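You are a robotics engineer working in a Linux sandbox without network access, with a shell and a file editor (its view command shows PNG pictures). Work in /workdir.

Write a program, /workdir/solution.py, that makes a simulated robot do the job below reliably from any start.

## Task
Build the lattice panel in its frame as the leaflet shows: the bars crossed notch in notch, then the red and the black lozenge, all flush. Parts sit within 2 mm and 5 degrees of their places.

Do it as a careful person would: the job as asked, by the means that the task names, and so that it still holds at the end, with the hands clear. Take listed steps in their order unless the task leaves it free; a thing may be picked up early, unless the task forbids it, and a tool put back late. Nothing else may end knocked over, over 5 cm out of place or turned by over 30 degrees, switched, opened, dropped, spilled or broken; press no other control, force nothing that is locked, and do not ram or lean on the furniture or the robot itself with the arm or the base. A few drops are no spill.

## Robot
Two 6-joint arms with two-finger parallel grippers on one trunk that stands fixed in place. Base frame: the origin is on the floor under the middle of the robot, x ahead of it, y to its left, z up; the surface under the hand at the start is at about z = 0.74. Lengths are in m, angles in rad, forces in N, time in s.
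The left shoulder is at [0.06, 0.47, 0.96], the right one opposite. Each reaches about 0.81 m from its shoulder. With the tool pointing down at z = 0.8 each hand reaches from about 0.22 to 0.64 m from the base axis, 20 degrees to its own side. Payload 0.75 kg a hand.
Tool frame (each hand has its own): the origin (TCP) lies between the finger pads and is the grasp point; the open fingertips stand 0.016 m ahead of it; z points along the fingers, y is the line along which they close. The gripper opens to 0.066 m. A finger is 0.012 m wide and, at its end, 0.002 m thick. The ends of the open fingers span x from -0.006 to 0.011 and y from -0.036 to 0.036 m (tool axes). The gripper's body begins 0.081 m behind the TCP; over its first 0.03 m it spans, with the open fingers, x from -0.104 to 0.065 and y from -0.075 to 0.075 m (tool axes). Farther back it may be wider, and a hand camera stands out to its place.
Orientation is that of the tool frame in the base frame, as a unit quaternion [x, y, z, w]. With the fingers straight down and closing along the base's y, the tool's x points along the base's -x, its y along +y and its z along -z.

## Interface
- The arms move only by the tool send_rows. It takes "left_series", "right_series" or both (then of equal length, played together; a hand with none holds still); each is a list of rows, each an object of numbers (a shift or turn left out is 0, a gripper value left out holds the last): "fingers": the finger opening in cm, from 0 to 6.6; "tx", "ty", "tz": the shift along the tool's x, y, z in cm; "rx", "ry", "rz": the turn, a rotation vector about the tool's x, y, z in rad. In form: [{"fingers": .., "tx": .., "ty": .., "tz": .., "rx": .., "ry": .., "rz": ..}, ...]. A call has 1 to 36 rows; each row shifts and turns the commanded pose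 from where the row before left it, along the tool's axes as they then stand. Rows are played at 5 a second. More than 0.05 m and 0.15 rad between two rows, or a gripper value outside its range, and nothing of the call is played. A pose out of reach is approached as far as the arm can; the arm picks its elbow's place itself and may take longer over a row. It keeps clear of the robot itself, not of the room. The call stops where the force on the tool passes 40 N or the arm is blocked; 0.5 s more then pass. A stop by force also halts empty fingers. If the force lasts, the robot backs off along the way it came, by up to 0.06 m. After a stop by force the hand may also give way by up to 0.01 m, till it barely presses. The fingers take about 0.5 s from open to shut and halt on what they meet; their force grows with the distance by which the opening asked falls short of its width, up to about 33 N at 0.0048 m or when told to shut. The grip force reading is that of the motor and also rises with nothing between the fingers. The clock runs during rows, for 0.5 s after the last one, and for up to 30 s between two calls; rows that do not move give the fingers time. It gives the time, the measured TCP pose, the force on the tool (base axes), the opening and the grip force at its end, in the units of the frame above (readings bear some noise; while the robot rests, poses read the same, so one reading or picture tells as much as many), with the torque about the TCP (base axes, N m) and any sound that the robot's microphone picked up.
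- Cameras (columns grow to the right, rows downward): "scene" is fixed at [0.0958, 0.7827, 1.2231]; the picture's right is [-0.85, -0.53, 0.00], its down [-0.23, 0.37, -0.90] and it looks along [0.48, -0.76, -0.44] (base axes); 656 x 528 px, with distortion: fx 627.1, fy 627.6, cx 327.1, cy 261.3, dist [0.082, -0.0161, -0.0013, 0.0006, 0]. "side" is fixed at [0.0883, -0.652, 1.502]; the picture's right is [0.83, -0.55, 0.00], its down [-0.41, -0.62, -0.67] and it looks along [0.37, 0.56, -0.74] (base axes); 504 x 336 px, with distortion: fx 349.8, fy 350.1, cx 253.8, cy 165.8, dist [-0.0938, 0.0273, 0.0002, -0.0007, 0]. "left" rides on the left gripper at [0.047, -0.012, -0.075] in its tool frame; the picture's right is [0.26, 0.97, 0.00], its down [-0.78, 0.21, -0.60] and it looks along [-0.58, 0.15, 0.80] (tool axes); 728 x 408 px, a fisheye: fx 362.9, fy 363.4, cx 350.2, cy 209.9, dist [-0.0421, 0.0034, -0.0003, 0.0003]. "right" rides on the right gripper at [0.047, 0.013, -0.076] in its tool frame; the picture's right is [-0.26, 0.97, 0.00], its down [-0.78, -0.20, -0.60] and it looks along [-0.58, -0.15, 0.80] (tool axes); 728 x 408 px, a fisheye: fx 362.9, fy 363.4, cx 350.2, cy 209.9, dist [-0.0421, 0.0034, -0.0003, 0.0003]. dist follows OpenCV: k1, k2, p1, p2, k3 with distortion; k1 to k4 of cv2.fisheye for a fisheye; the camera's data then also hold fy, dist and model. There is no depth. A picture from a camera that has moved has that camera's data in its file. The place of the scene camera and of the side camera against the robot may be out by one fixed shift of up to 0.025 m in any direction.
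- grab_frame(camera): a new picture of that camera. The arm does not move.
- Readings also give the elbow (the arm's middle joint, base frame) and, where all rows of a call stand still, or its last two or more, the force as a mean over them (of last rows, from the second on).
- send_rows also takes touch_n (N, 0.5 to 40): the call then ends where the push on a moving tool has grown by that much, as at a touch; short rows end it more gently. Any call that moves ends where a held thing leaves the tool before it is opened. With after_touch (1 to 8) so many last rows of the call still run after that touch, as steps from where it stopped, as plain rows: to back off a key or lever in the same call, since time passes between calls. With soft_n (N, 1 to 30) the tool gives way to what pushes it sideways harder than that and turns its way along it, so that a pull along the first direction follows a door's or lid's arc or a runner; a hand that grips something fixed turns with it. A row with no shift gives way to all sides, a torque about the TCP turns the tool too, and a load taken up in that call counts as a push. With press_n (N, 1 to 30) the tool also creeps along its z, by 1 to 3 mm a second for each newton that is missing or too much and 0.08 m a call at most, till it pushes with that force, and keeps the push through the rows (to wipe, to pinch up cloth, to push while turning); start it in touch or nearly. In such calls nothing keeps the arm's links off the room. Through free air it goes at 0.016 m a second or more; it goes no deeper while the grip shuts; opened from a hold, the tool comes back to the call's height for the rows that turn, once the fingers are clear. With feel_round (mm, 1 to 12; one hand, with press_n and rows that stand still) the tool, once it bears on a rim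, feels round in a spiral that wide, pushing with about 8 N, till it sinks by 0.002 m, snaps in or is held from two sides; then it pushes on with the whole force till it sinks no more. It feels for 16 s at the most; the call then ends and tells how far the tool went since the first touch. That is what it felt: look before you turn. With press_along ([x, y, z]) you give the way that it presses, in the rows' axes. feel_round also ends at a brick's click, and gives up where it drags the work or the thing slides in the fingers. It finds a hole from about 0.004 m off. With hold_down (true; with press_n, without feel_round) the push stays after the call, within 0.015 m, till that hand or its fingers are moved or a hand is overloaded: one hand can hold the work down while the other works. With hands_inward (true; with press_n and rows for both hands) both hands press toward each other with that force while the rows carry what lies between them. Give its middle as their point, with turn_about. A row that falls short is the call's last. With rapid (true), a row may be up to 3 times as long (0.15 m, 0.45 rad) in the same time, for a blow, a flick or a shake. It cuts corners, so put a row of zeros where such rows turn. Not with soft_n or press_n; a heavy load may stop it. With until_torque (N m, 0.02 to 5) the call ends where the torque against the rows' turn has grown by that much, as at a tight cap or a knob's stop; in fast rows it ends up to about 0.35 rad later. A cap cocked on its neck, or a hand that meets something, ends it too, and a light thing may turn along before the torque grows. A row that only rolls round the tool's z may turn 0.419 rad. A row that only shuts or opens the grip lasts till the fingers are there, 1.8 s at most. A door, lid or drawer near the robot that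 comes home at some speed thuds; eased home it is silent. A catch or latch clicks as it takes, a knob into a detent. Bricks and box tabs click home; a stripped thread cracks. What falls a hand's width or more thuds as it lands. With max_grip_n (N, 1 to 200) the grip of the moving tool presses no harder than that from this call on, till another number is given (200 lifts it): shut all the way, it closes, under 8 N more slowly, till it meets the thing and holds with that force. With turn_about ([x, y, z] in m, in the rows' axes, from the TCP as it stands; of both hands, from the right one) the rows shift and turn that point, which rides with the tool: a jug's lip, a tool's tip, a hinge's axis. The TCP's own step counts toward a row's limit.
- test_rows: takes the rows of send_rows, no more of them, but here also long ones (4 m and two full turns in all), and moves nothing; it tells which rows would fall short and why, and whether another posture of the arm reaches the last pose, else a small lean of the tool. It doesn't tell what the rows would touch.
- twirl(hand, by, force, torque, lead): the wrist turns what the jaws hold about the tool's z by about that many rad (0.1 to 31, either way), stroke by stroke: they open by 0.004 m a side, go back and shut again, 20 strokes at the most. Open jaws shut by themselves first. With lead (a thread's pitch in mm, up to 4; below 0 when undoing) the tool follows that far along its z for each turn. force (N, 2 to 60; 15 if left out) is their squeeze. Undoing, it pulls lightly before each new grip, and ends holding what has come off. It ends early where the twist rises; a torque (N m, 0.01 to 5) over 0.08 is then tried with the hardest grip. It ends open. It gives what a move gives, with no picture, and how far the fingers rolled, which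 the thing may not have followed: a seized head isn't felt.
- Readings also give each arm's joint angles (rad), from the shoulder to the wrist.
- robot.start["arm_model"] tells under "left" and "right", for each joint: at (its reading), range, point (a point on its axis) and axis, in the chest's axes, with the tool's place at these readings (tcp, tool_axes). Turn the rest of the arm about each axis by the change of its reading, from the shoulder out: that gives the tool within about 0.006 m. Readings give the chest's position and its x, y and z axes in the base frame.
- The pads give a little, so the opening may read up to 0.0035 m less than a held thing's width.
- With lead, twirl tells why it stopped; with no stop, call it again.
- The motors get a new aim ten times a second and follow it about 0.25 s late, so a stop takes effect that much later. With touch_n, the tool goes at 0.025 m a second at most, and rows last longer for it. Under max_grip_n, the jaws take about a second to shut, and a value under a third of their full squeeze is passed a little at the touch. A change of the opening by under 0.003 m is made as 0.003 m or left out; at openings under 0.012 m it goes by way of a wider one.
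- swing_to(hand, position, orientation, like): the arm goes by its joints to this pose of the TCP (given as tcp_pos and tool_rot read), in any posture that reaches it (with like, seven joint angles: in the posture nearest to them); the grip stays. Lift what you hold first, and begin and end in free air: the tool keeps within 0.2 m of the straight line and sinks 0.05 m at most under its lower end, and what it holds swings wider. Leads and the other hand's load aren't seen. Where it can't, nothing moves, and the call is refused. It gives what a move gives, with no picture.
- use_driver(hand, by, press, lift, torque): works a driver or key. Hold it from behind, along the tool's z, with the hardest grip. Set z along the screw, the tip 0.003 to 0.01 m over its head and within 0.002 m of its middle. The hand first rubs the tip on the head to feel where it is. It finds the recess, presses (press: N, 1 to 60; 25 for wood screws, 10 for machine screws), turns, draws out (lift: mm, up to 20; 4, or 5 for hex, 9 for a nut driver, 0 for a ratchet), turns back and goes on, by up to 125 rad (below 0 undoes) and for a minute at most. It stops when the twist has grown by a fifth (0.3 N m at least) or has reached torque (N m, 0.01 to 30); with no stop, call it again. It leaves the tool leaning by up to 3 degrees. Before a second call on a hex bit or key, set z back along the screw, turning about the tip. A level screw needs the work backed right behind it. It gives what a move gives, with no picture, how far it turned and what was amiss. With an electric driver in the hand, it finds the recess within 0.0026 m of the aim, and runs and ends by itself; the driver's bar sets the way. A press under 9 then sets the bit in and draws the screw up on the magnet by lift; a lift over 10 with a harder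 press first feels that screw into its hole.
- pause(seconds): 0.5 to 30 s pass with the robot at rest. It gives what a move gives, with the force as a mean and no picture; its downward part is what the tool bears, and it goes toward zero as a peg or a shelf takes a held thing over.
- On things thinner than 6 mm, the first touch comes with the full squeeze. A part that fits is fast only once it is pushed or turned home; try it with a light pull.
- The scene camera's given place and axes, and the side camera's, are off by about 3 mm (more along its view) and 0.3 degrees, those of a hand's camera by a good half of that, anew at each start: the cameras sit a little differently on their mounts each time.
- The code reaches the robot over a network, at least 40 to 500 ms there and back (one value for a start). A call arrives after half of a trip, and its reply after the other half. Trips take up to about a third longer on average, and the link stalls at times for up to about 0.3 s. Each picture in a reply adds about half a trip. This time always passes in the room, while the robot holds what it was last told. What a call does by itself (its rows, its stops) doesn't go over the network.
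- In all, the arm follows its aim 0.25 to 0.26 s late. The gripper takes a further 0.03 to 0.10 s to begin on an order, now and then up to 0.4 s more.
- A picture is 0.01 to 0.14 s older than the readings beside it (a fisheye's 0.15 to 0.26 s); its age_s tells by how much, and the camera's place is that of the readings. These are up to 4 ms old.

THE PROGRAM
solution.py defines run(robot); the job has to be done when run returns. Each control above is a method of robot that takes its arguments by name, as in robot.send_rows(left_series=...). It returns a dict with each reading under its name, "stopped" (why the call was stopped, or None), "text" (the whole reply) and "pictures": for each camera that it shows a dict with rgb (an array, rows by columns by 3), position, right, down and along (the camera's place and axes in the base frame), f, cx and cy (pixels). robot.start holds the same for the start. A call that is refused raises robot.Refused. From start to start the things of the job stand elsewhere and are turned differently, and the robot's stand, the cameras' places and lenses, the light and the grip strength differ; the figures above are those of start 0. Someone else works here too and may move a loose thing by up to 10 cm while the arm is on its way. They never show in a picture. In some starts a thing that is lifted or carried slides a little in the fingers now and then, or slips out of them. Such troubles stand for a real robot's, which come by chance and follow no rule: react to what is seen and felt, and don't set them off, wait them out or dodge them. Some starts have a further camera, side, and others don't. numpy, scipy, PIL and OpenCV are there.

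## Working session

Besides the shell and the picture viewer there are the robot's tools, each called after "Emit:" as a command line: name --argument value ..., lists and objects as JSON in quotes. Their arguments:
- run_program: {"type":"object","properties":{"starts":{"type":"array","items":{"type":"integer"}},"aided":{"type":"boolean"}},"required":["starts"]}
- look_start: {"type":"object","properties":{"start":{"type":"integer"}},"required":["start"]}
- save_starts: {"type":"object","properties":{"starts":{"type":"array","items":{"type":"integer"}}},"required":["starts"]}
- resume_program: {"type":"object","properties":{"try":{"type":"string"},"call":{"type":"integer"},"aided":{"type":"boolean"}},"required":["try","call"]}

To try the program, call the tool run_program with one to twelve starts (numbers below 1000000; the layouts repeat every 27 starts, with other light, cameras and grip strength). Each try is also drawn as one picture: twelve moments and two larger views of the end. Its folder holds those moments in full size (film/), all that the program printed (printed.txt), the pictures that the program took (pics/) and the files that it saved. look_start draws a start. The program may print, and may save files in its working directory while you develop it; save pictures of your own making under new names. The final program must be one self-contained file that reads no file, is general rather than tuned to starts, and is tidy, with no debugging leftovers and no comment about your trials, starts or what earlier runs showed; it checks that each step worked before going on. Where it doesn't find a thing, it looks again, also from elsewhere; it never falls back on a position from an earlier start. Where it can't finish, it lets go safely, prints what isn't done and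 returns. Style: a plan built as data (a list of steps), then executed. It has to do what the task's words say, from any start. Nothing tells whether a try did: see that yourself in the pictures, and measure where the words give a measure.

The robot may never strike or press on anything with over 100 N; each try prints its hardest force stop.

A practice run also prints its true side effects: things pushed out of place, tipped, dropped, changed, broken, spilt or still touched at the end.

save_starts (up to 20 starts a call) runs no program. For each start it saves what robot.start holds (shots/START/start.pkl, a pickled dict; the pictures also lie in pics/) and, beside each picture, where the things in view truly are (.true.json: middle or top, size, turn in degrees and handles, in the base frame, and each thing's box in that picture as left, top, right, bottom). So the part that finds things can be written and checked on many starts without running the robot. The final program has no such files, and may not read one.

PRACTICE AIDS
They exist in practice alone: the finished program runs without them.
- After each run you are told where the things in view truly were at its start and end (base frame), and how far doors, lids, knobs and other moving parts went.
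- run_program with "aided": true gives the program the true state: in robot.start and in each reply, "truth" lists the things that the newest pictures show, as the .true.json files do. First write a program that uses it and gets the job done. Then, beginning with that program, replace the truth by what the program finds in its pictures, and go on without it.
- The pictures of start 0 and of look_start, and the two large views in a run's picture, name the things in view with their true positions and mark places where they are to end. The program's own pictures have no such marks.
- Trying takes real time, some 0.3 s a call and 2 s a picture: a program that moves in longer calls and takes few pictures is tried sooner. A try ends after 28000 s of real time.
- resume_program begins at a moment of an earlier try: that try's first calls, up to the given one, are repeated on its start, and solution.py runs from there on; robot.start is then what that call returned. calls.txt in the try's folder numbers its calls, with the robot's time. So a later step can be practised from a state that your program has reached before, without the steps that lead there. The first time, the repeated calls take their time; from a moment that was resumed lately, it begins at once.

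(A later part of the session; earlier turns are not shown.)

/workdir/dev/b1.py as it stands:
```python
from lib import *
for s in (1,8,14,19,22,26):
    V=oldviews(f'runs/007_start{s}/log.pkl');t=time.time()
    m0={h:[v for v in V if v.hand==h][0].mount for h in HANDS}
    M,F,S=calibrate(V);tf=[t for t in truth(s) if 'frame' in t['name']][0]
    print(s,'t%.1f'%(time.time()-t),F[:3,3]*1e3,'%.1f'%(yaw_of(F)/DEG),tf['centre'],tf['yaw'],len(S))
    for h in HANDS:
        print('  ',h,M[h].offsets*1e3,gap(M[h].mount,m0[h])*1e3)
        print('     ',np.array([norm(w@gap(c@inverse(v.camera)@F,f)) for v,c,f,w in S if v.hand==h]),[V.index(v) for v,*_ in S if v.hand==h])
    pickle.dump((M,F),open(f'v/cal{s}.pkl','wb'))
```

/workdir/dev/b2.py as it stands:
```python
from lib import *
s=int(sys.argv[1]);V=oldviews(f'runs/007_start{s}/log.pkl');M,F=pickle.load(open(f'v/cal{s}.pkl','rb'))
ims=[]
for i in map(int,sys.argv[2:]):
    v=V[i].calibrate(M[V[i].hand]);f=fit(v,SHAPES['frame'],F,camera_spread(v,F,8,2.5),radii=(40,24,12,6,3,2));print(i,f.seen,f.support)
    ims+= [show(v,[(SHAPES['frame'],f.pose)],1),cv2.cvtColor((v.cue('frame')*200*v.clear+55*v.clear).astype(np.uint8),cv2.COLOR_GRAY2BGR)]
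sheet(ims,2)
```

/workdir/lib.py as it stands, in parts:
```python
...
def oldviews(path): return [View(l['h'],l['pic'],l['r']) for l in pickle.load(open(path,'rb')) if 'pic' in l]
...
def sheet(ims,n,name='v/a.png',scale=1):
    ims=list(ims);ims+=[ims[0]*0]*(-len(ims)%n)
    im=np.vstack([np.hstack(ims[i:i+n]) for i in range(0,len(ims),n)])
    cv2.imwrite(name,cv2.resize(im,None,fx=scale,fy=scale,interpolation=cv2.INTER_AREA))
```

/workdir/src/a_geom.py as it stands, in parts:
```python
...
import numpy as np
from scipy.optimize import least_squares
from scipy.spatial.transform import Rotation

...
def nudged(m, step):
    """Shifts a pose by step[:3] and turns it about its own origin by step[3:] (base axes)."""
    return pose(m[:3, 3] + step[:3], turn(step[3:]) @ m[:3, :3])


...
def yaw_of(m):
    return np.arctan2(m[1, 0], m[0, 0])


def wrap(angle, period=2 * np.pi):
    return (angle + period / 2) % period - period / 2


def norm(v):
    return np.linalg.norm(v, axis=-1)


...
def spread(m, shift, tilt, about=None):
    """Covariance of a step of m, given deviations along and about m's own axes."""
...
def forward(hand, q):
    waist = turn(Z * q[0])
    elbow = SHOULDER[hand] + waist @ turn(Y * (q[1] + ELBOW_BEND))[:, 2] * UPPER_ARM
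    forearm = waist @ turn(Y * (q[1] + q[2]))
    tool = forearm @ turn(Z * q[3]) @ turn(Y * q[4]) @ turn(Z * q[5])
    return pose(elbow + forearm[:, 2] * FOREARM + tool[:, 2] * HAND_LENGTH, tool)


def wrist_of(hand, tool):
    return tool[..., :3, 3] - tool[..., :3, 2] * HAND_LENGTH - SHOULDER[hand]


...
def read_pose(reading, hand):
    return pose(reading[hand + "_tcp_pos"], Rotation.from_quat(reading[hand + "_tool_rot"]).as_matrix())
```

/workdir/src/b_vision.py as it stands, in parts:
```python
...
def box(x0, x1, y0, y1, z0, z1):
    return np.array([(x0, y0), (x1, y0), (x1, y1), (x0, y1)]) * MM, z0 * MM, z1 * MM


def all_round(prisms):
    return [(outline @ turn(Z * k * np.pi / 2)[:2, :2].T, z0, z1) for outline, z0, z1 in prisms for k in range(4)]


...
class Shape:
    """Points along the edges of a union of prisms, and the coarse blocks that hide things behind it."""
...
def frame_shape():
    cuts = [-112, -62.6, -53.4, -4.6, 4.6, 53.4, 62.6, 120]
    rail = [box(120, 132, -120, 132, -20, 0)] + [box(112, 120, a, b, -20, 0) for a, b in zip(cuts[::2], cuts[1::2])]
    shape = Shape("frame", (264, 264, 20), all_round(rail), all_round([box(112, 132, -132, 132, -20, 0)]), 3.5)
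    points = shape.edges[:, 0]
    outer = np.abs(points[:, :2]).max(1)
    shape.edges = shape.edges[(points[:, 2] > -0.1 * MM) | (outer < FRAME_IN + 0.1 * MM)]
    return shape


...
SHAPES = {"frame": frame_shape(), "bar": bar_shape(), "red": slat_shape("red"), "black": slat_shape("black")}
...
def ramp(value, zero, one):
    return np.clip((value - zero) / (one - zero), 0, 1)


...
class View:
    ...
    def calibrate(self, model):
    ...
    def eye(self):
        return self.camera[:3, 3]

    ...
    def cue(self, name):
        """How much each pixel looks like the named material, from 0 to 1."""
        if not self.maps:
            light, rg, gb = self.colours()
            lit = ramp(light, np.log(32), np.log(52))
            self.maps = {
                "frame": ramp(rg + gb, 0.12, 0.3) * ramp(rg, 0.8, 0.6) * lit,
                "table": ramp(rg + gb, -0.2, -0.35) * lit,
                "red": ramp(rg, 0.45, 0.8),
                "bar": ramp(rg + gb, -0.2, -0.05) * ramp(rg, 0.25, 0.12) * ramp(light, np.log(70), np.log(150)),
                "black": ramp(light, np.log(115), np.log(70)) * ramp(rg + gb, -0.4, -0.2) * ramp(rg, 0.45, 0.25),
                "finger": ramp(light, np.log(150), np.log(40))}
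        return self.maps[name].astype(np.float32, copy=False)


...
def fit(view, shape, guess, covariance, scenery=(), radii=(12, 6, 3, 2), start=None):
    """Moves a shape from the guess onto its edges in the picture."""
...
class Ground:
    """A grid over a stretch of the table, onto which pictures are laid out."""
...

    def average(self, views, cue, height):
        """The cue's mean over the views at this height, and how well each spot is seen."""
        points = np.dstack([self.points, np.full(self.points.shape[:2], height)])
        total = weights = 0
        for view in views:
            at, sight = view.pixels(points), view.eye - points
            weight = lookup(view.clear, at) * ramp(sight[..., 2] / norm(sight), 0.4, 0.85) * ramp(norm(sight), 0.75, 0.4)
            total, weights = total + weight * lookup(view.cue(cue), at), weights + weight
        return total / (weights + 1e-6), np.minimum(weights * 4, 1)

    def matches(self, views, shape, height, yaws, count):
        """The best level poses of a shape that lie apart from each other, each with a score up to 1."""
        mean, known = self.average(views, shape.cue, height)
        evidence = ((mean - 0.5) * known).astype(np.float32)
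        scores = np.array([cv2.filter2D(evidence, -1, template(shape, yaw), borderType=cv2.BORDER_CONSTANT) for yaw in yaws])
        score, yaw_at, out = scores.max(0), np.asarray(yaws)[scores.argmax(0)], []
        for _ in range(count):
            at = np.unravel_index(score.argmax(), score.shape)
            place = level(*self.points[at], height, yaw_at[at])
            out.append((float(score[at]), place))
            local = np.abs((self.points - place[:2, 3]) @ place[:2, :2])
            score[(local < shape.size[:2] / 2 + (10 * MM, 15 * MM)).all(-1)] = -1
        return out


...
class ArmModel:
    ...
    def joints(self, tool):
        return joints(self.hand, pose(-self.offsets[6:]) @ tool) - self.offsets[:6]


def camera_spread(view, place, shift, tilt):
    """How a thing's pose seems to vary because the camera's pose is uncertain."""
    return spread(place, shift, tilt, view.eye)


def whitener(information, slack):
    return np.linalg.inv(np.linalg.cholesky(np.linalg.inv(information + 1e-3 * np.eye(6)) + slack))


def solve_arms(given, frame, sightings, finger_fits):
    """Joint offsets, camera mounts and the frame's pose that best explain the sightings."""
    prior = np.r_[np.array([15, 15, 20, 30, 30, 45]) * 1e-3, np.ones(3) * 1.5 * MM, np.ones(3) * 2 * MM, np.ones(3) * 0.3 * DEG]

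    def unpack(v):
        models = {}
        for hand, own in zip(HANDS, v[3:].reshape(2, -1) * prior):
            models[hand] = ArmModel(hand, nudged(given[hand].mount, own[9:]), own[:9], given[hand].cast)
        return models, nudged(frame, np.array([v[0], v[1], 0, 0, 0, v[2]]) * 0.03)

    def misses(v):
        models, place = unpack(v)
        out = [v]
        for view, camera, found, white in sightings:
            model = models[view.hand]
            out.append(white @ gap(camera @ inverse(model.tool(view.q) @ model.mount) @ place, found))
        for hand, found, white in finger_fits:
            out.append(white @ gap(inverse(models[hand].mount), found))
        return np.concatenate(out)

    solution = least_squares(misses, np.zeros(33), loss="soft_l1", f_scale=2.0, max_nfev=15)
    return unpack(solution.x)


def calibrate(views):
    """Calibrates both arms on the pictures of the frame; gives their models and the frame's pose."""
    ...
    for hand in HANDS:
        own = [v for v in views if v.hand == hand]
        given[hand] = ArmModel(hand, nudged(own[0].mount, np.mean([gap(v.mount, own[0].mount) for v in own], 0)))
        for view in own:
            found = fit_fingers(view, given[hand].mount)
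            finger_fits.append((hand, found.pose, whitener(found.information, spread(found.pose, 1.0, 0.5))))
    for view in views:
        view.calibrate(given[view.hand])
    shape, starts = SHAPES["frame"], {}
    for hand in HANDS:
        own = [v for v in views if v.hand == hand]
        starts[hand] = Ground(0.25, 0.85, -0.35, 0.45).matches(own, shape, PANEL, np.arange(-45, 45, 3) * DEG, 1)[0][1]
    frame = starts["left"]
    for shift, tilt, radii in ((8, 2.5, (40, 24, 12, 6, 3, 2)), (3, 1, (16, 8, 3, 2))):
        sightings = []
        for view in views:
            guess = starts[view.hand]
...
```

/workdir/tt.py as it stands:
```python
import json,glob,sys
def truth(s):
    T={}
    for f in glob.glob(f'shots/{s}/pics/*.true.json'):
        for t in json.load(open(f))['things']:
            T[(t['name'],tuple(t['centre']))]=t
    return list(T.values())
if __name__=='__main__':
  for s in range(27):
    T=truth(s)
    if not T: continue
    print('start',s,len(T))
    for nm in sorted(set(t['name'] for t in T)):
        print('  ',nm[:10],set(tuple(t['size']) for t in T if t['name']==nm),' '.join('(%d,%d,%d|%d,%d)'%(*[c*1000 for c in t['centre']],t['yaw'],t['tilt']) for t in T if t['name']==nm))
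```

```bash
cd /workdir; python3 - <<'E'
s=open('src/b_vision.py').read()
s=s.replace('''    solution = least_squares(misses, np.zeros(33), loss="soft_l1", f_scale=2.0, max_nfev=15)
    return unpack(solution.x)
''','''    v = np.zeros(33)
    for scale in (1e3, 30, 10, 4, 3, 3):
        miss = misses(v)
        weight = np.r_[np.ones(33), np.repeat(1 / (1 + (norm(miss[33:].reshape(-1, 6)) / scale) ** 2), 6)]
        jacobian = np.array([misses(v + 1e-4 * step) - miss for step in np.eye(33)]).T / 1e-4
        v -= np.linalg.solve(jacobian.T * weight @ jacobian, jacobian.T @ (weight * miss))
    return unpack(v)
''')
open('src/b_vision.py','w').write(s)
s=open('src/a_geom.py').read().replace('from scipy.optimize import least_squares\n','');open('src/a_geom.py','w').write(s)
E
./r dev/b1.py; ./r dev/b2.py 22 9 10 13 16
```

```text
1 t3.4 [597.74  95.83 764.  ] 7.7 [0.601, 0.1, 0.752] -82.0 14
   left [-26.36   0.4    3.31  48.83 -12.85 -39.71  -0.35  -0.99   0.03] [ 1.12 -0.66 -1.78 -1.12 -2.5  -1.17]
      [1.08 0.6  1.56 1.35 2.62 1.68 1.45 0.59] [0, 1, 2, 3, 4, 6, 7, 8]
   right [-6.09  4.37 -3.04 -6.33 46.4   6.45  0.35  0.99  0.72] [-0.19  1.06 -0.77 -0.61  1.1  -2.81]
      [0.64 0.83 0.86 0.42 2.19 1.08] [9, 10, 11, 12, 15, 16]
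8 t3.4 [533.26  44.1  764.  ] -1.2 [0.534, 0.041, 0.752] -92.0 16
   left [  2.09  -4.02  13.52   1.72  -2.71 -21.56   0.02   0.84   0.17] [ 1.05  0.5  -2.27 -3.96 -6.63 -1.39]
      [1.42 1.88 1.59 2.47 2.06 1.88 3.45 1.98] [0, 1, 2, 3, 4, 6, 7, 8]
   right [ 0.03  1.05 -5.52 25.6  -3.66 24.77 -0.02 -0.84 -0.52] [-1.05 -1.4   0.15  0.69 -2.3  -0.51]
      [1.18 0.75 1.18 0.6  0.73 1.61 0.98 0.53] [9, 10, 11, 13, 14, 15, 16, 17]
14 t3.4 [497.85 -12.75 764.  ] -5.1 [0.498, -0.007, 0.752] -94.0 16
   left [-16.93   2.96  -5.93   7.94 -31.74  14.8   -0.42   0.27  -0.77] [-0.64  0.32  2.68 -0.67 -1.47  1.41]
      [0.84 0.67 1.19 1.2  0.56 1.09 0.69 0.91] [0, 1, 2, 4, 5, 6, 7, 8]
   right [-22.38  -0.27   1.76  24.7   31.83 -38.82   0.42  -0.27   0.43] [ 2.71  0.11 -2.1   2.51 -4.82  0.39]
      [1.45 1.07 0.72 0.44 0.5  0.52 0.69 0.83] [9, 10, 11, 13, 14, 15, 16, 17]
19 t3.3 [493.35  52.36 764.  ] 5.4 [0.497, 0.047, 0.752] 5.0 16
   left [-13.65   1.58   1.66  66.35  30.01  27.62  -0.24  -0.52   0.09] [-0.15 -1.01 -2.46  0.71 -1.21 -1.13]
      [ 0.76  0.77  0.93  0.96 13.35  2.24  1.31  0.83] [0, 1, 2, 3, 5, 6, 7, 8]
   right [-6.92  0.6  -8.35 46.65 16.06  7.46  0.25  0.53 -0.48] [-2.38  0.23 -0.42 -2.07  0.3   1.46]
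      [1.89 1.57 1.57 1.18 1.02 1.34 0.92 1.82] [9, 10, 11, 13, 14, 15, 16, 17]
22 t3.2 [471.67 153.4  764.  ] -0.5 [0.468, 0.164, 0.752] -90.0 14
   left [-19.24  -1.01  -2.5    6.76 -46.94 -40.47  -0.12  -3.33  -0.77] [-3.3   1.16  1.84 -3.72  0.11 -0.81]
      [1.09 0.63 1.08 0.86 0.83 1.19 1.07 0.9 ] [0, 1, 2, 4, 5, 6, 7, 8]
   right [  7.15  13.15 -12.01  32.29  -3.27  16.67   0.12   3.33   0.03] [ 4.41  0.28 -1.6  -0.18 -1.6   0.66]
      [2.02 3.11 4.22 1.52 4.1  7.03] [9, 10, 11, 13, 15, 17]
26 t3.3 [546.03 -42.01 764.  ] 2.7 [0.545, -0.043, 0.752] -88.0 14
   left [-19.06   4.61  -5.27  57.69  -4.73 -15.12  -0.04  -1.47  -0.24] [ 0.63  1.4   0.57 -1.12  2.76 -4.69]
      [0.62 0.56 1.02 2.18 2.04 0.13] [0, 1, 2, 6, 7, 8]
   right [ 15.98  -3.    11.45 -37.56 -32.01   7.35   0.04   1.48   0.4 ] [-0.11  0.29 -0.12  1.23 -1.9  -0.63]
      [1.39 1.29 0.56 1.43 2.75 1.3  1.37 1.02] [9, 10, 11, 12, 13, 15, 16, 17]
9 0.2585227272727273 0.945054945054945
10 0.32558139534883723 0.8428571428571429
13 0.22716627634660422 0.979381443298969
16 0.5934579439252337 0.7992125984251969
```

View /workdir/v/a.png

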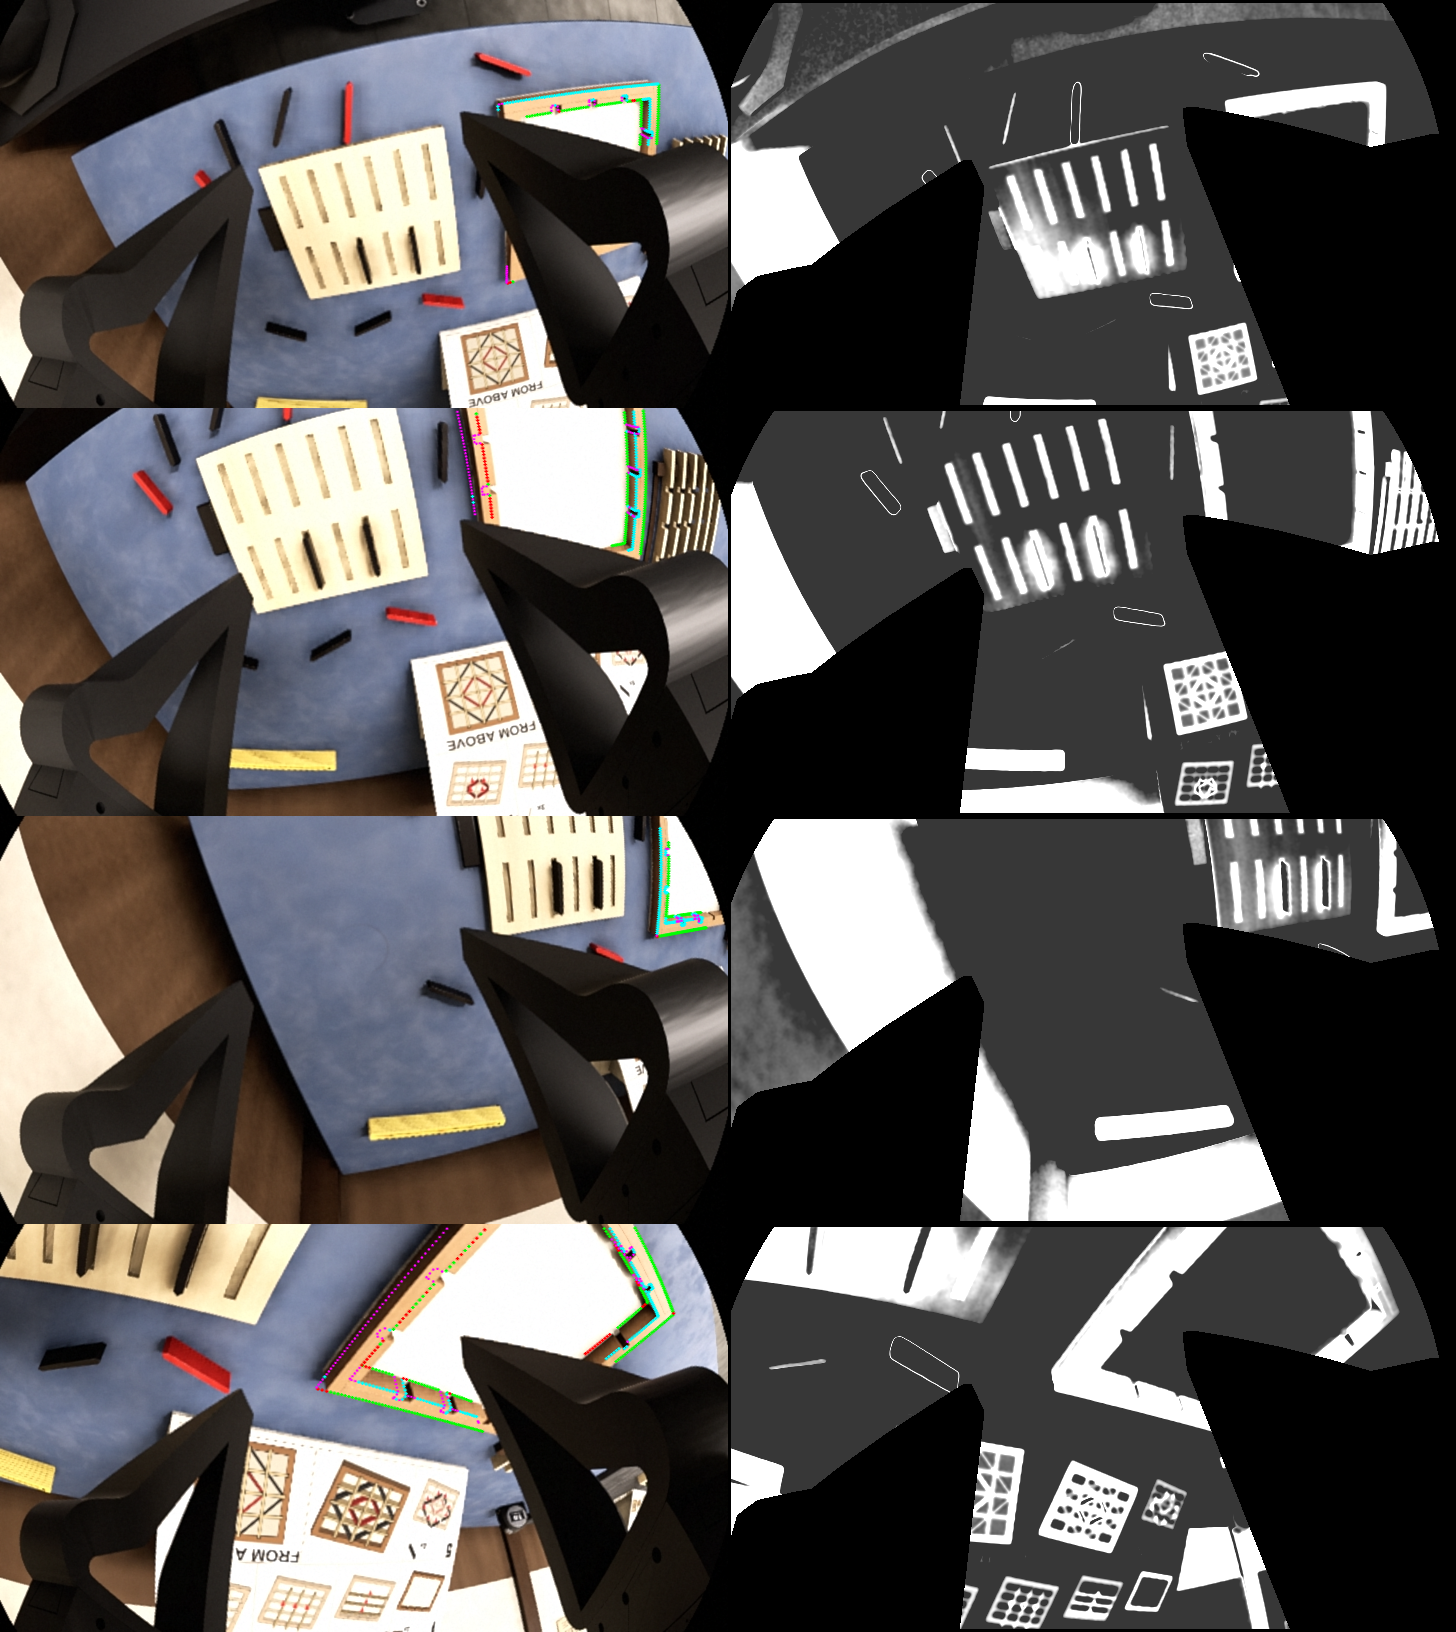

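```bash
cd /workdir; python3 - <<'E'
s=open('src/b_vision.py').read()
s=s.replace('''    shape = Shape("frame", (264, 264, 20), all_round(rail), all_round([box(112, 132, -132, 132, -20, 0)]), 3.5)
    points = shape.edges[:, 0]
    outer = np.abs(points[:, :2]).max(1)
    shape.edges = shape.edges[(points[:, 2] > -0.1 * MM) | (outer < FRAME_IN + 0.1 * MM)]
    return shape
''','''    return Shape("frame", (264, 264, 20), all_round(rail), all_round([box(112, 132, -132, 132, -20, 0)]), 3.5)
''')
s=s.replace('''"frame": ramp(rg + gb, 0.12, 0.3) * ramp(rg, 0.8, 0.6) * lit''','''"frame": ramp(rg + gb, 0.1, 0.25) * ramp(rg, 0.9, 0.7)''')
a=s.index('    shape, starts = SHAPES["frame"], {}')
s=s[:a]+'''    shape = SHAPES["frame"]
    frame = Ground(0.25, 0.85, -0.35, 0.45).matches(views, shape, PANEL, np.arange(-45, 45, 3) * DEG, 1)[0][1]
    for shift, tilt, radii in ((8, 2.5, (24, 24, 12, 12, 6, 3, 2)), (4, 1.5, (20, 12, 6, 3, 2)), (2, 0.7, (10, 5, 3, 2))):
        sightings = []
        for view in views:
            start = frame
            if shift > 5:
                yaws = yaw_of(frame) + np.arange(-6, 7, 2) * DEG
                start = Ground.around(frame, 0.2).matches([view], shape, PANEL, yaws, 1, 0.045)[0][1]
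            found = fit(view, shape, frame, camera_spread(view, frame, shift, tilt), radii=radii, start=start)
            if found.seen > 0.25 and found.support > 0.65:
                slack = camera_spread(view, frame, 0.5, 0.15) + spread(frame, 0.05, 0.02)
                sightings.append((view, view.camera, found.pose, whitener(found.information, slack)))
        models, frame = solve_arms(given, frame, sightings, finger_fits)
        for view in views:
            view.calibrate(models[view.hand])
    return models, frame, sightings

'''
s=s.replace('''    def average(self''','''    @classmethod
    def around(cls, place, half):
        x, y = place[:2, 3]
        return cls(x - half, x + half, y - half, y + half)

    def average(self''')
s=s.replace('''yaws, count):''','''yaws, count, within=np.inf):''')
s=s.replace('''        for _ in range(count):
            at =''','''        score[norm(self.points - self.points.mean((0, 1))) > within] = -1
        for _ in range(count):
            at =''')
open('src/b_vision.py','w').write(s)
E
./r dev/b1.py
cat > dev/b4.py <<'E'
from lib import *
ims=[]
for s in map(int,sys.argv[1:]):
    V=oldviews(f'runs/007_start{s}/log.pkl');M,F=pickle.load(open(f'v/cal{s}.pkl','rb'))
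    for v in V: v.calibrate(M[v.hand])
    G=Ground(.2,.9,-.7,.7);t=time.time()
    A={k:G.average(V,k,z) for k,z in(('red',.752),('black',.752),('bar',.764),('table',.74))}
    im=np.dstack([A['table'][0]*.5+A['bar'][0]*.5,A['black'][0]*.8+A['bar'][0]*.4,A['red'][0]+A['bar'][0]*.4])*A['red'][1][...,None]
    ims.append((im[::-1,::-1].clip(0,1)*255).astype(np.uint8))
    T=truth(s)
    for k,z,n in(('red',.752,6),('black',.752,11),('bar',.764,8)):
        R=G.matches(V,SHAPES[k],z,np.arange(0,180,2 if k=='bar' else 6)*DEG,n);o=[]
        for sc,p in R:
            d=min([norm(p[:2,3]-t['centre'][:2]) for t in T if k in t['name']]+[1]);o.append('%.2f'%sc+('/%.0f'%(d*1e3) if d<.03 else '(%d,%d)'%tuple(p[:2,3]*1e3)))
        print(s,k,*o)
    print('t',time.time()-t)
sheet(ims,2,scale=1.3)
E
./r dev/b4.py 1 8 14 19 22 26
```

```text
1 t5.8 [597.22  94.61 764.  ] 7.7 [0.601, 0.1, 0.752] -82.0 13
   left [-28.94   3.66  -1.49  48.8  -11.37 -41.55  -0.37  -0.61   0.32] [ 1.1  -0.74 -1.8  -1.3  -2.64 -1.21]
      [0.98 0.49 1.57 0.6  1.54 1.5  1.7  0.54] [0, 1, 2, 3, 4, 6, 7, 8]
   right [-5.77  0.6   0.81 -6.97 47.79  7.01  0.37  0.61  1.17] [-0.11  1.12 -0.81 -0.4   1.33 -2.78]
      [0.67 0.93 1.06 1.44 1.44] [9, 10, 11, 15, 16]
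8 t6.0 [534.42  43.46 764.  ] -1.3 [0.534, 0.041, 0.752] -92.0 15
   left [  3.38  -0.44   9.29   3.08  -2.44 -17.24   0.02   0.57   0.48] [ 1.01  0.56 -2.33 -4.47 -6.   -1.42]
      [1.72 1.58 1.97 1.36 1.96 2.26 1.68] [0, 1, 2, 5, 6, 7, 8]
   right [-1.88  0.96 -6.09 25.56 -2.74 25.52 -0.02 -0.57 -0.67] [-1.01 -1.38  0.2   0.7  -2.47 -0.49]
      [1.02 0.49 1.17 0.57 0.47 1.28 0.89 0.3 ] [9, 10, 11, 13, 14, 15, 16, 17]
14 t6.1 [498.2  -12.82 764.  ] -5.1 [0.498, -0.007, 0.752] -94.0 15
   left [-16.59   3.75  -7.41   8.04 -31.08  14.99  -0.42   0.3   -0.79] [-0.61  0.34  2.7  -0.5  -1.52  1.43]
      [0.77 0.66 0.96 1.2  0.44 0.86 0.61 0.84] [0, 1, 2, 4, 5, 6, 7, 8]
   right [-22.76  -0.1    1.32  24.46  31.86 -39.35   0.42  -0.3    0.38] [ 2.72  0.12 -2.08  2.56 -4.82  0.4 ]
      [1.12 0.91 0.71 0.59 0.49 0.5  0.88] [9, 10, 11, 14, 15, 16, 17]
19 t5.8 [492.17  51.76 764.  ] 5.1 [0.497, 0.047, 0.752] 5.0 14
   left [-16.33   0.64   2.66  66.59  30.17  28.87  -0.26  -0.35   0.02] [-0.1  -1.14 -2.42 -0.12 -1.51 -1.25]
      [0.97 0.62 0.64 1.86 1.2  0.74] [0, 1, 2, 6, 7, 8]
   right [-7.74 -1.94 -3.96 48.57 14.93  9.15  0.26  0.35 -0.79] [-2.5  -0.05 -0.48 -3.04  1.5   1.32]
      [0.68 0.45 1.16 1.17 0.31 1.02 1.   0.64] [9, 10, 11, 13, 14, 15, 16, 17]
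22 t5.5 [474.62 161.93 764.  ] -0.1 [0.468, 0.164, 0.752] -90.0 14
   left [ -9.12  -1.33  -1.77   7.07 -47.15 -38.1   -0.34   0.74  -0.74] [-3.24  1.34  1.83 -3.64 -0.19 -0.77]
      [0.87 0.52 0.9  0.59 0.54 0.93 1.22 0.9 ] [0, 1, 2, 4, 5, 6, 7, 8]
   right [-22.68  -3.86   0.32  50.65  -4.71 -23.52   0.34  -0.74   0.05] [ 4.33 -0.2  -1.8  -2.76  0.4   0.02]
      [1.04 0.55 0.98 0.42 0.96 1.25] [9, 10, 11, 13, 15, 16]
26 t5.9 [546.67 -41.82 764.  ] 2.7 [0.545, -0.043, 0.752] -88.0 14
   left [-18.64   5.52  -6.45  58.19  -4.3  -15.34  -0.04  -1.52  -0.12] [ 0.72  1.39  0.6  -1.18  2.4  -4.7 ]
      [0.61 0.39 0.87 1.84 1.78 0.26] [0, 1, 2, 6, 7, 8]
   right [ 15.14  -0.41   8.31 -37.4  -31.24   5.69   0.04   1.52   0.76] [-0.1   0.26 -0.16  0.77 -2.07 -0.71]
      [1.17 1.14 0.48 2.57 1.68 1.4  1.38 1.07] [9, 10, 11, 13, 14, 15, 16, 17]
1 red 0.95/4 0.93/11 0.83/9 0.81/9 0.32(666,-439) 0.30(378,116)
1 black 0.89/8 0.88/9 0.87/9 0.86/7 0.85/11 0.84(694,-303) 0.80(606,-223) 0.74(606,-155) 0.74(780,-613) 0.70(826,-611) 0.70(734,-613)
1 bar 0.97/6 0.96/6 0.95/6 0.95/6 0.94/5 0.93/6 0.59(640,-201) 0.54(450,-199)
t 6.18965220451355
8 red 0.95/3 0.92/4 0.86/4 0.78/2 0.29(638,-375) 0.29(228,66)
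8 black 0.94/3 0.94(310,-149) 0.80/5 0.80(606,-141) 0.79/2 0.79(514,-197) 0.77/2 0.73/6 0.65(240,60) 0.61(364,134) 0.60(842,598)
8 bar 0.98/4 0.97/4 0.97/4 0.91/4 0.90/2 0.80/3 0.62(728,-129) 0.57(552,-241)
t 5.961530447006226
14 red 0.93/10 0.92/6 0.92/9 0.83/6 0.30(372,-509) 0.30(324,-433)
14 black 0.95(508,-255) 0.94(508,-357) 0.93/12 0.88/9 0.84/9 0.81/6 0.80/9 0.80(288,-271) 0.73(854,528) 0.55(550,194) 0.54(498,186)
14 bar 0.97/6 0.96/7 0.96/5 0.95/6 0.94/6 0.94/6 0.58(546,-299) 0.52(718,-137)
t 6.000431537628174
19 red 0.94/7 0.92/7 0.83/3 0.83/4 0.31(490,-473) 0.31(736,-175)
19 black 0.94(634,-425) 0.90(746,-231) 0.90/4 0.88/6 0.81/5 0.79/7 0.74/4 0.73(348,-143) 0.57(870,554) 0.55(594,552) 0.54(876,592)
19 bar 0.93/7 0.92/7 0.91/8 0.90/10 0.90/8 0.88/7 0.58(596,-237) 0.56(764,-7)
t 5.816001653671265
22 red 0.95/4 0.93/4 0.92/5 0.91/8 0.29(282,2) 0.29(222,50)
22 black 0.93/7 0.86/9 0.86/6 0.84/2 0.81/5 0.79(308,-215) 0.74(518,-101) 0.73(518,-171) 0.71(766,-567) 0.71(490,524) 0.68(650,510)
22 bar 0.98/9 0.98/9 0.95/7 0.95/7 0.95/9 0.94/10 0.58(554,-149) 0.55(698,32)
t 5.819696664810181
26 red 0.94/4 0.94/4 0.91/3 0.90/4 0.30(386,-401) 0.29(480,-535)
26 black 0.93/6 0.90/4 0.87(616,-297) 0.83/4 0.81(712,-389) 0.80/4 0.79/4 0.70(658,-211) 0.57(600,150) 0.54(648,150) 0.53(630,-461)
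26 bar 0.94/4 0.94/3 0.92/1 0.92/1 0.92/1 0.87/5 0.61(794,-143) 0.57(650,-339)
t 5.728306770324707
```

View /workdir/v/a.png

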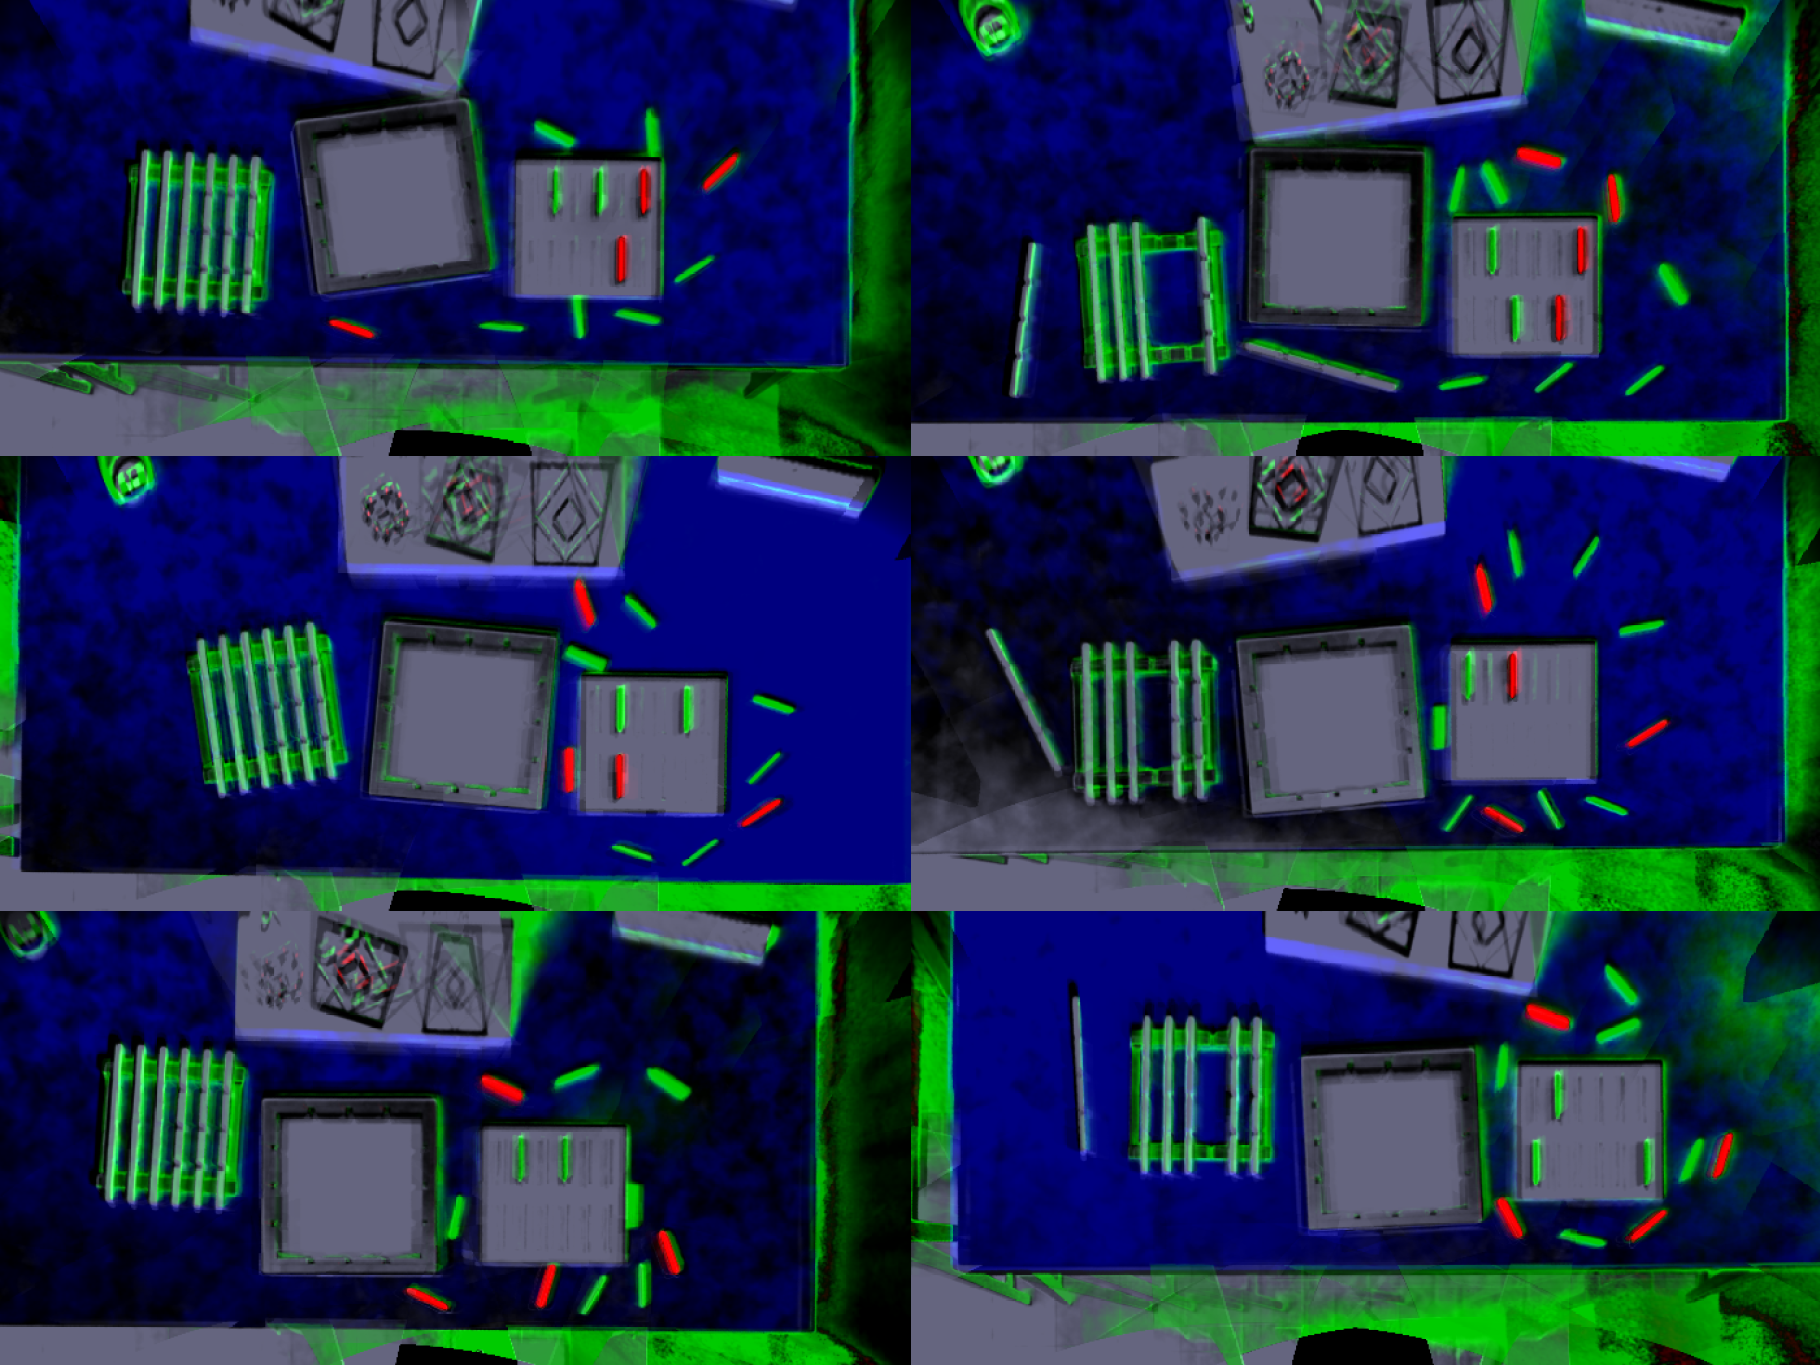

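```bash
cd /workdir
cat > dev/b5.py <<'E'
from lib import *
rows=[]
for n,f in enumerate(sorted(glob.glob('runs/00[567]*/log.pkl'))):
    L=pickle.load(open(f,'rb'))
    for i in range(1,len(L)):
        l,p=L[i],L[i-1];h=l.get('h')
        if 'pic' in l or l['tag']=='swing' or h not in HANDS: continue
        r=L[i+1]['r'] if i+1<len(L) and 'pic' in L[i+1] else l['r']
        A,B=p['cmd'][h],l['cmd'][h];g=gap(B,A)
        qb=joints(h,B);d=qb-joints(h,nudged(B,-g*.3));q=joints(h,read_pose(r,h))
        if norm(wrist_of(h,B))>.598: continue
        e=UPPER_ARM*np.sin(q[1]+ELBOW_BEND);fo=FOREARM*np.sin(q[1]+q[2]);R=forward(h,q)[:3,:3];tr=R[:2,2]@[np.cos(q[0]),np.sin(q[0])]*.1
        rows.append(np.r_[n,h=='left',wrap(qb-q)*1e3,d*1e3,e,fo,tr,R[2,2],q])
D=np.array(rows);print(len(D))
for j in range(6):
    ok=abs(D[:,8+j])>30;s=np.sign(D[ok,8+j]);q=D[ok,18:]
    g=[]
    for qq in q:
        a=np.eye(6)[j]*1e-4;f=lambda q:(forward('left',q)@[0,0,-.1,1])[2];g.append((f(qq+a)-f(qq))/1e-4)
    g=np.array(g);A=np.c_[np.ones(ok.sum()),s,g,s*abs(g)]
    if j==1: A=np.c_[A,D[ok,14]]
    y=D[ok,2+j];c=np.linalg.lstsq(A,y,rcond=1e-4)[0];r=y-A@c
    print(j,ok.sum(),c,'rms %.1f'%r.std(),'per run half-width',np.array([(y*s)[D[ok,0]==n].mean()-((A[:,[0,2]]@c[[0,2]]+(A[:,4]*c[4] if j==1 else 0))*s)[D[ok,0]==n].mean() for n in range(8)]))
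E
./r dev/b5.py
```

```text
297
0 104 [-0.57  0.9   0.    0.  ] rms 4.4 per run half-width [ 1.69  3.33  1.19 -1.4   0.45  0.48  1.68  1.17]
1 128 [  0.76   7.83  32.19   9.43 -28.29] rms 4.8 per run half-width [13.66 13.72 13.32 11.94 11.25 11.51 11.18  7.34]
2 156 [ -9.03  15.96 -14.51 -33.07] rms 8.9 per run half-width [ 9.53 13.19  8.55  7.05  4.41  4.75  5.67 -1.2 ]
3 49 [  0.79   2.86 -17.21  93.19] rms 3.0 per run half-width [3.65 1.86 4.38 3.22 2.15 1.78 5.26 2.74]
4 135 [ -1.71   5.11  48.28 -17.33] rms 5.8 per run half-width [4.79 8.11 4.81 3.83 5.11 5.16 3.61 5.1 ]
5 159 [-0.86  4.19 -0.    0.  ] rms 4.9 per run half-width [4.14 4.76 5.04 2.54 4.78 3.88 4.86 3.7 ]
```

```bash
cd /workdir; cat > dev/b6.py <<'E'
from lib import *
def jac(h,q):
    M=forward(h,q);return np.array([gap(forward(h,q+1e-5*e),M) for e in np.eye(6)]).T/1e-5
rows=[]
for n,f in enumerate(sorted(glob.glob('runs/00[567]*/log.pkl'))):
    L=pickle.load(open(f,'rb'))
    for i in range(3,len(L)):
        l=L[i];h=l.get('h')
        if h not in HANDS or l['tag']=='swing' or ('pic' not in l and n>0): continue
        r=l['r'];B=l['cmd'][h]
        if norm(wrist_of(h,B))>.598: continue
        q=joints(h,read_pose(r,h));w=np.r_[r[h+'_wrist_force'],r[h+'_torque']];J=jac(h,q)
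        R=forward(h,q)
        rows.append(np.r_[n,wrap(joints(h,B)-q),J.T@w,(J[2]+np.cross(J[3:].T,-.1*R[:3,2])[:,2]),np.sin(q[1]+ELBOW_BEND),np.cross(J[3:].T,R[:3,0])[:,2]])
D=np.array(rows);print(len(D))
for j in range(6):
    A=np.c_[D[:,7+j],D[:,13+j],D[:,20+j],np.ones(len(D))]
    if j==1:A=np.c_[A,D[:,19]]
    y=D[:,1+j]*1e3;c=np.linalg.lstsq(A,y,rcond=1e-4)[0];r=y-A@c
    print(j,c,'kp %.1f'%(1e3/c[0]),'rms %.1f of %.1f'%(r.std(),y.std()),'tau pct',np.percentile(D[:,7+j],[3,25,50,75,97]),'run means',np.array([r[D[:,0]==n].mean() for n in range(8)]))
E
./r dev/b6.py
```

```text
272
0 [-1.3   0.   -0.   -0.28] kp -771.7 rms 3.0 of 3.0 tau pct [-0.5  -0.16 -0.01  0.14  0.45] run means [-0.04  0.3  -0.17 -1.06  0.46  0.65 -0.05  0.05]
1 [ -3.28 -73.21  -2.44 -34.64 -25.35] kp -305.1 rms 11.5 of 11.7 tau pct [-0.76 -0.18  0.16  0.56  1.19] run means [-2.96  7.3   3.83  1.76  1.71  2.61  3.18  0.22]
2 [-2.86 33.8   1.43  2.44] kp -349.2 rms 7.9 of 8.8 tau pct [-1.91 -0.91  0.13  1.34  1.79] run means [-2.1  -0.27 -1.34  4.31  3.44  2.02  1.93  6.31]
3 [ -2.07 145.71   0.46   0.19] kp -483.8 rms 2.9 of 3.2 tau pct [-0.2  -0.08 -0.01  0.06  0.2 ] run means [-0.04 -0.43  0.01  0.7  -0.55  0.09  0.25  0.36]
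4 [ -0.74 140.86  -1.6    0.56] kp -1352.4 rms 6.0 of 6.4 tau pct [-1.37 -0.68  0.01  0.89  1.42] run means [ 0.38  0.48  2.2  -1.96 -1.06 -1.26 -0.29 -1.27]
5 [-25.12   0.    -7.61  -1.05] kp -39.8 rms 5.2 of 5.2 tau pct [-0.04 -0.02 -0.    0.01  0.04] run means [-0.41  1.49 -0.01 -0.97  1.14  1.25 -0.19  0.01]
```

```bash
cd /workdir; python3 - <<'E'
import pickle
d=pickle.load(open('shots/0/start.pkl','rb'))
for h in('left','right'):
    m=d['arm_model'][h];print(h,[(j['range'],j['axis']) for j in (m['joints'] if isinstance(m,dict) and 'joints' in m else m) ] if True else m)
E
cat runs/007_start19/pics/005_left.json | head -c 600; echo; head -8 runs/007_start19/calls.txt | cut -c1-150; df -h /workdir | tail -1; du -sh runs
```

```text
{"position": [0.2301, 0.1081, 1.1348], "right": [-0.2513, 0.9673, 0.0346], "down": [0.827, 0.196, 0.527], "along": [0.5029, 0.1611, -0.8492], "f": 362.9, "cx": 350.2, "cy": 209.9, "fy": 363.4, "dist": [-0.0421, 0.0034, -0.0003, 0.0003], "model": "fisheye", "age_s": 0.166}
1 1.8 s swing_to
2 3.6 s swing_to
3 5.8 s send_rows
4 6.2 s grab_frame
5 7.8 s send_rows
6 8.0 s grab_frame
7 9.6 s send_rows
8 9.8 s grab_frame
/dev/vda        252G  1.9G   80G   3% /
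266M	runsTraceback (most recent call last):
  File "<stdin>", line 4, in <module>
TypeError: string indices must be integers, not 'str'
```

```bash
cd /workdir; python3 - <<'E'
import pickle
d=pickle.load(open('shots/0/start.pkl','rb'))
print(str(d['arm_model']['right'])[:1300])
E
```

```text
{'at': [0.53477, 0.01065, 0.0, 1.79088, -0.00105, 1.35368, 0.53163], 'range': [[-3.05433, 3.05433], [-1.81514, 1.22173], [0.0, 0.0], [0.03491, 3.10669], [-3.05433, 3.05433], [-1.8326, 2.19911], [-3.05433, 3.05433]], 'point': [[0.06, -0.47, -0.048], [0.06, -0.47, 0.0], [0.06, -0.47, 0.0], [0.114, -0.438, 0.2993], [0.2815, -0.3388, 0.2536], [0.3653, -0.2892, 0.2308], [0.3641, -0.29, 0.126]], 'axis': [[0.0, 0.0, 1.0], [-0.5097, 0.8604, 0.0], [0.0, 0.0, 0.0], [-0.5097, 0.8604, 0.0], [0.8376, 0.4962, -0.2286], [-0.5099, 0.8602, -0.001], [-0.0111, -0.0077, -0.9999]], 'slides': [False, False, False, False, False, False, False], 'tcp': [0.3631, -0.2907, 0.031], 'tool_axes': [[-0.9999, -0.0026, 0.0103], [-0.0027, 1.0, -0.0077], [-0.0103, -0.0077, -0.9999]]}
```

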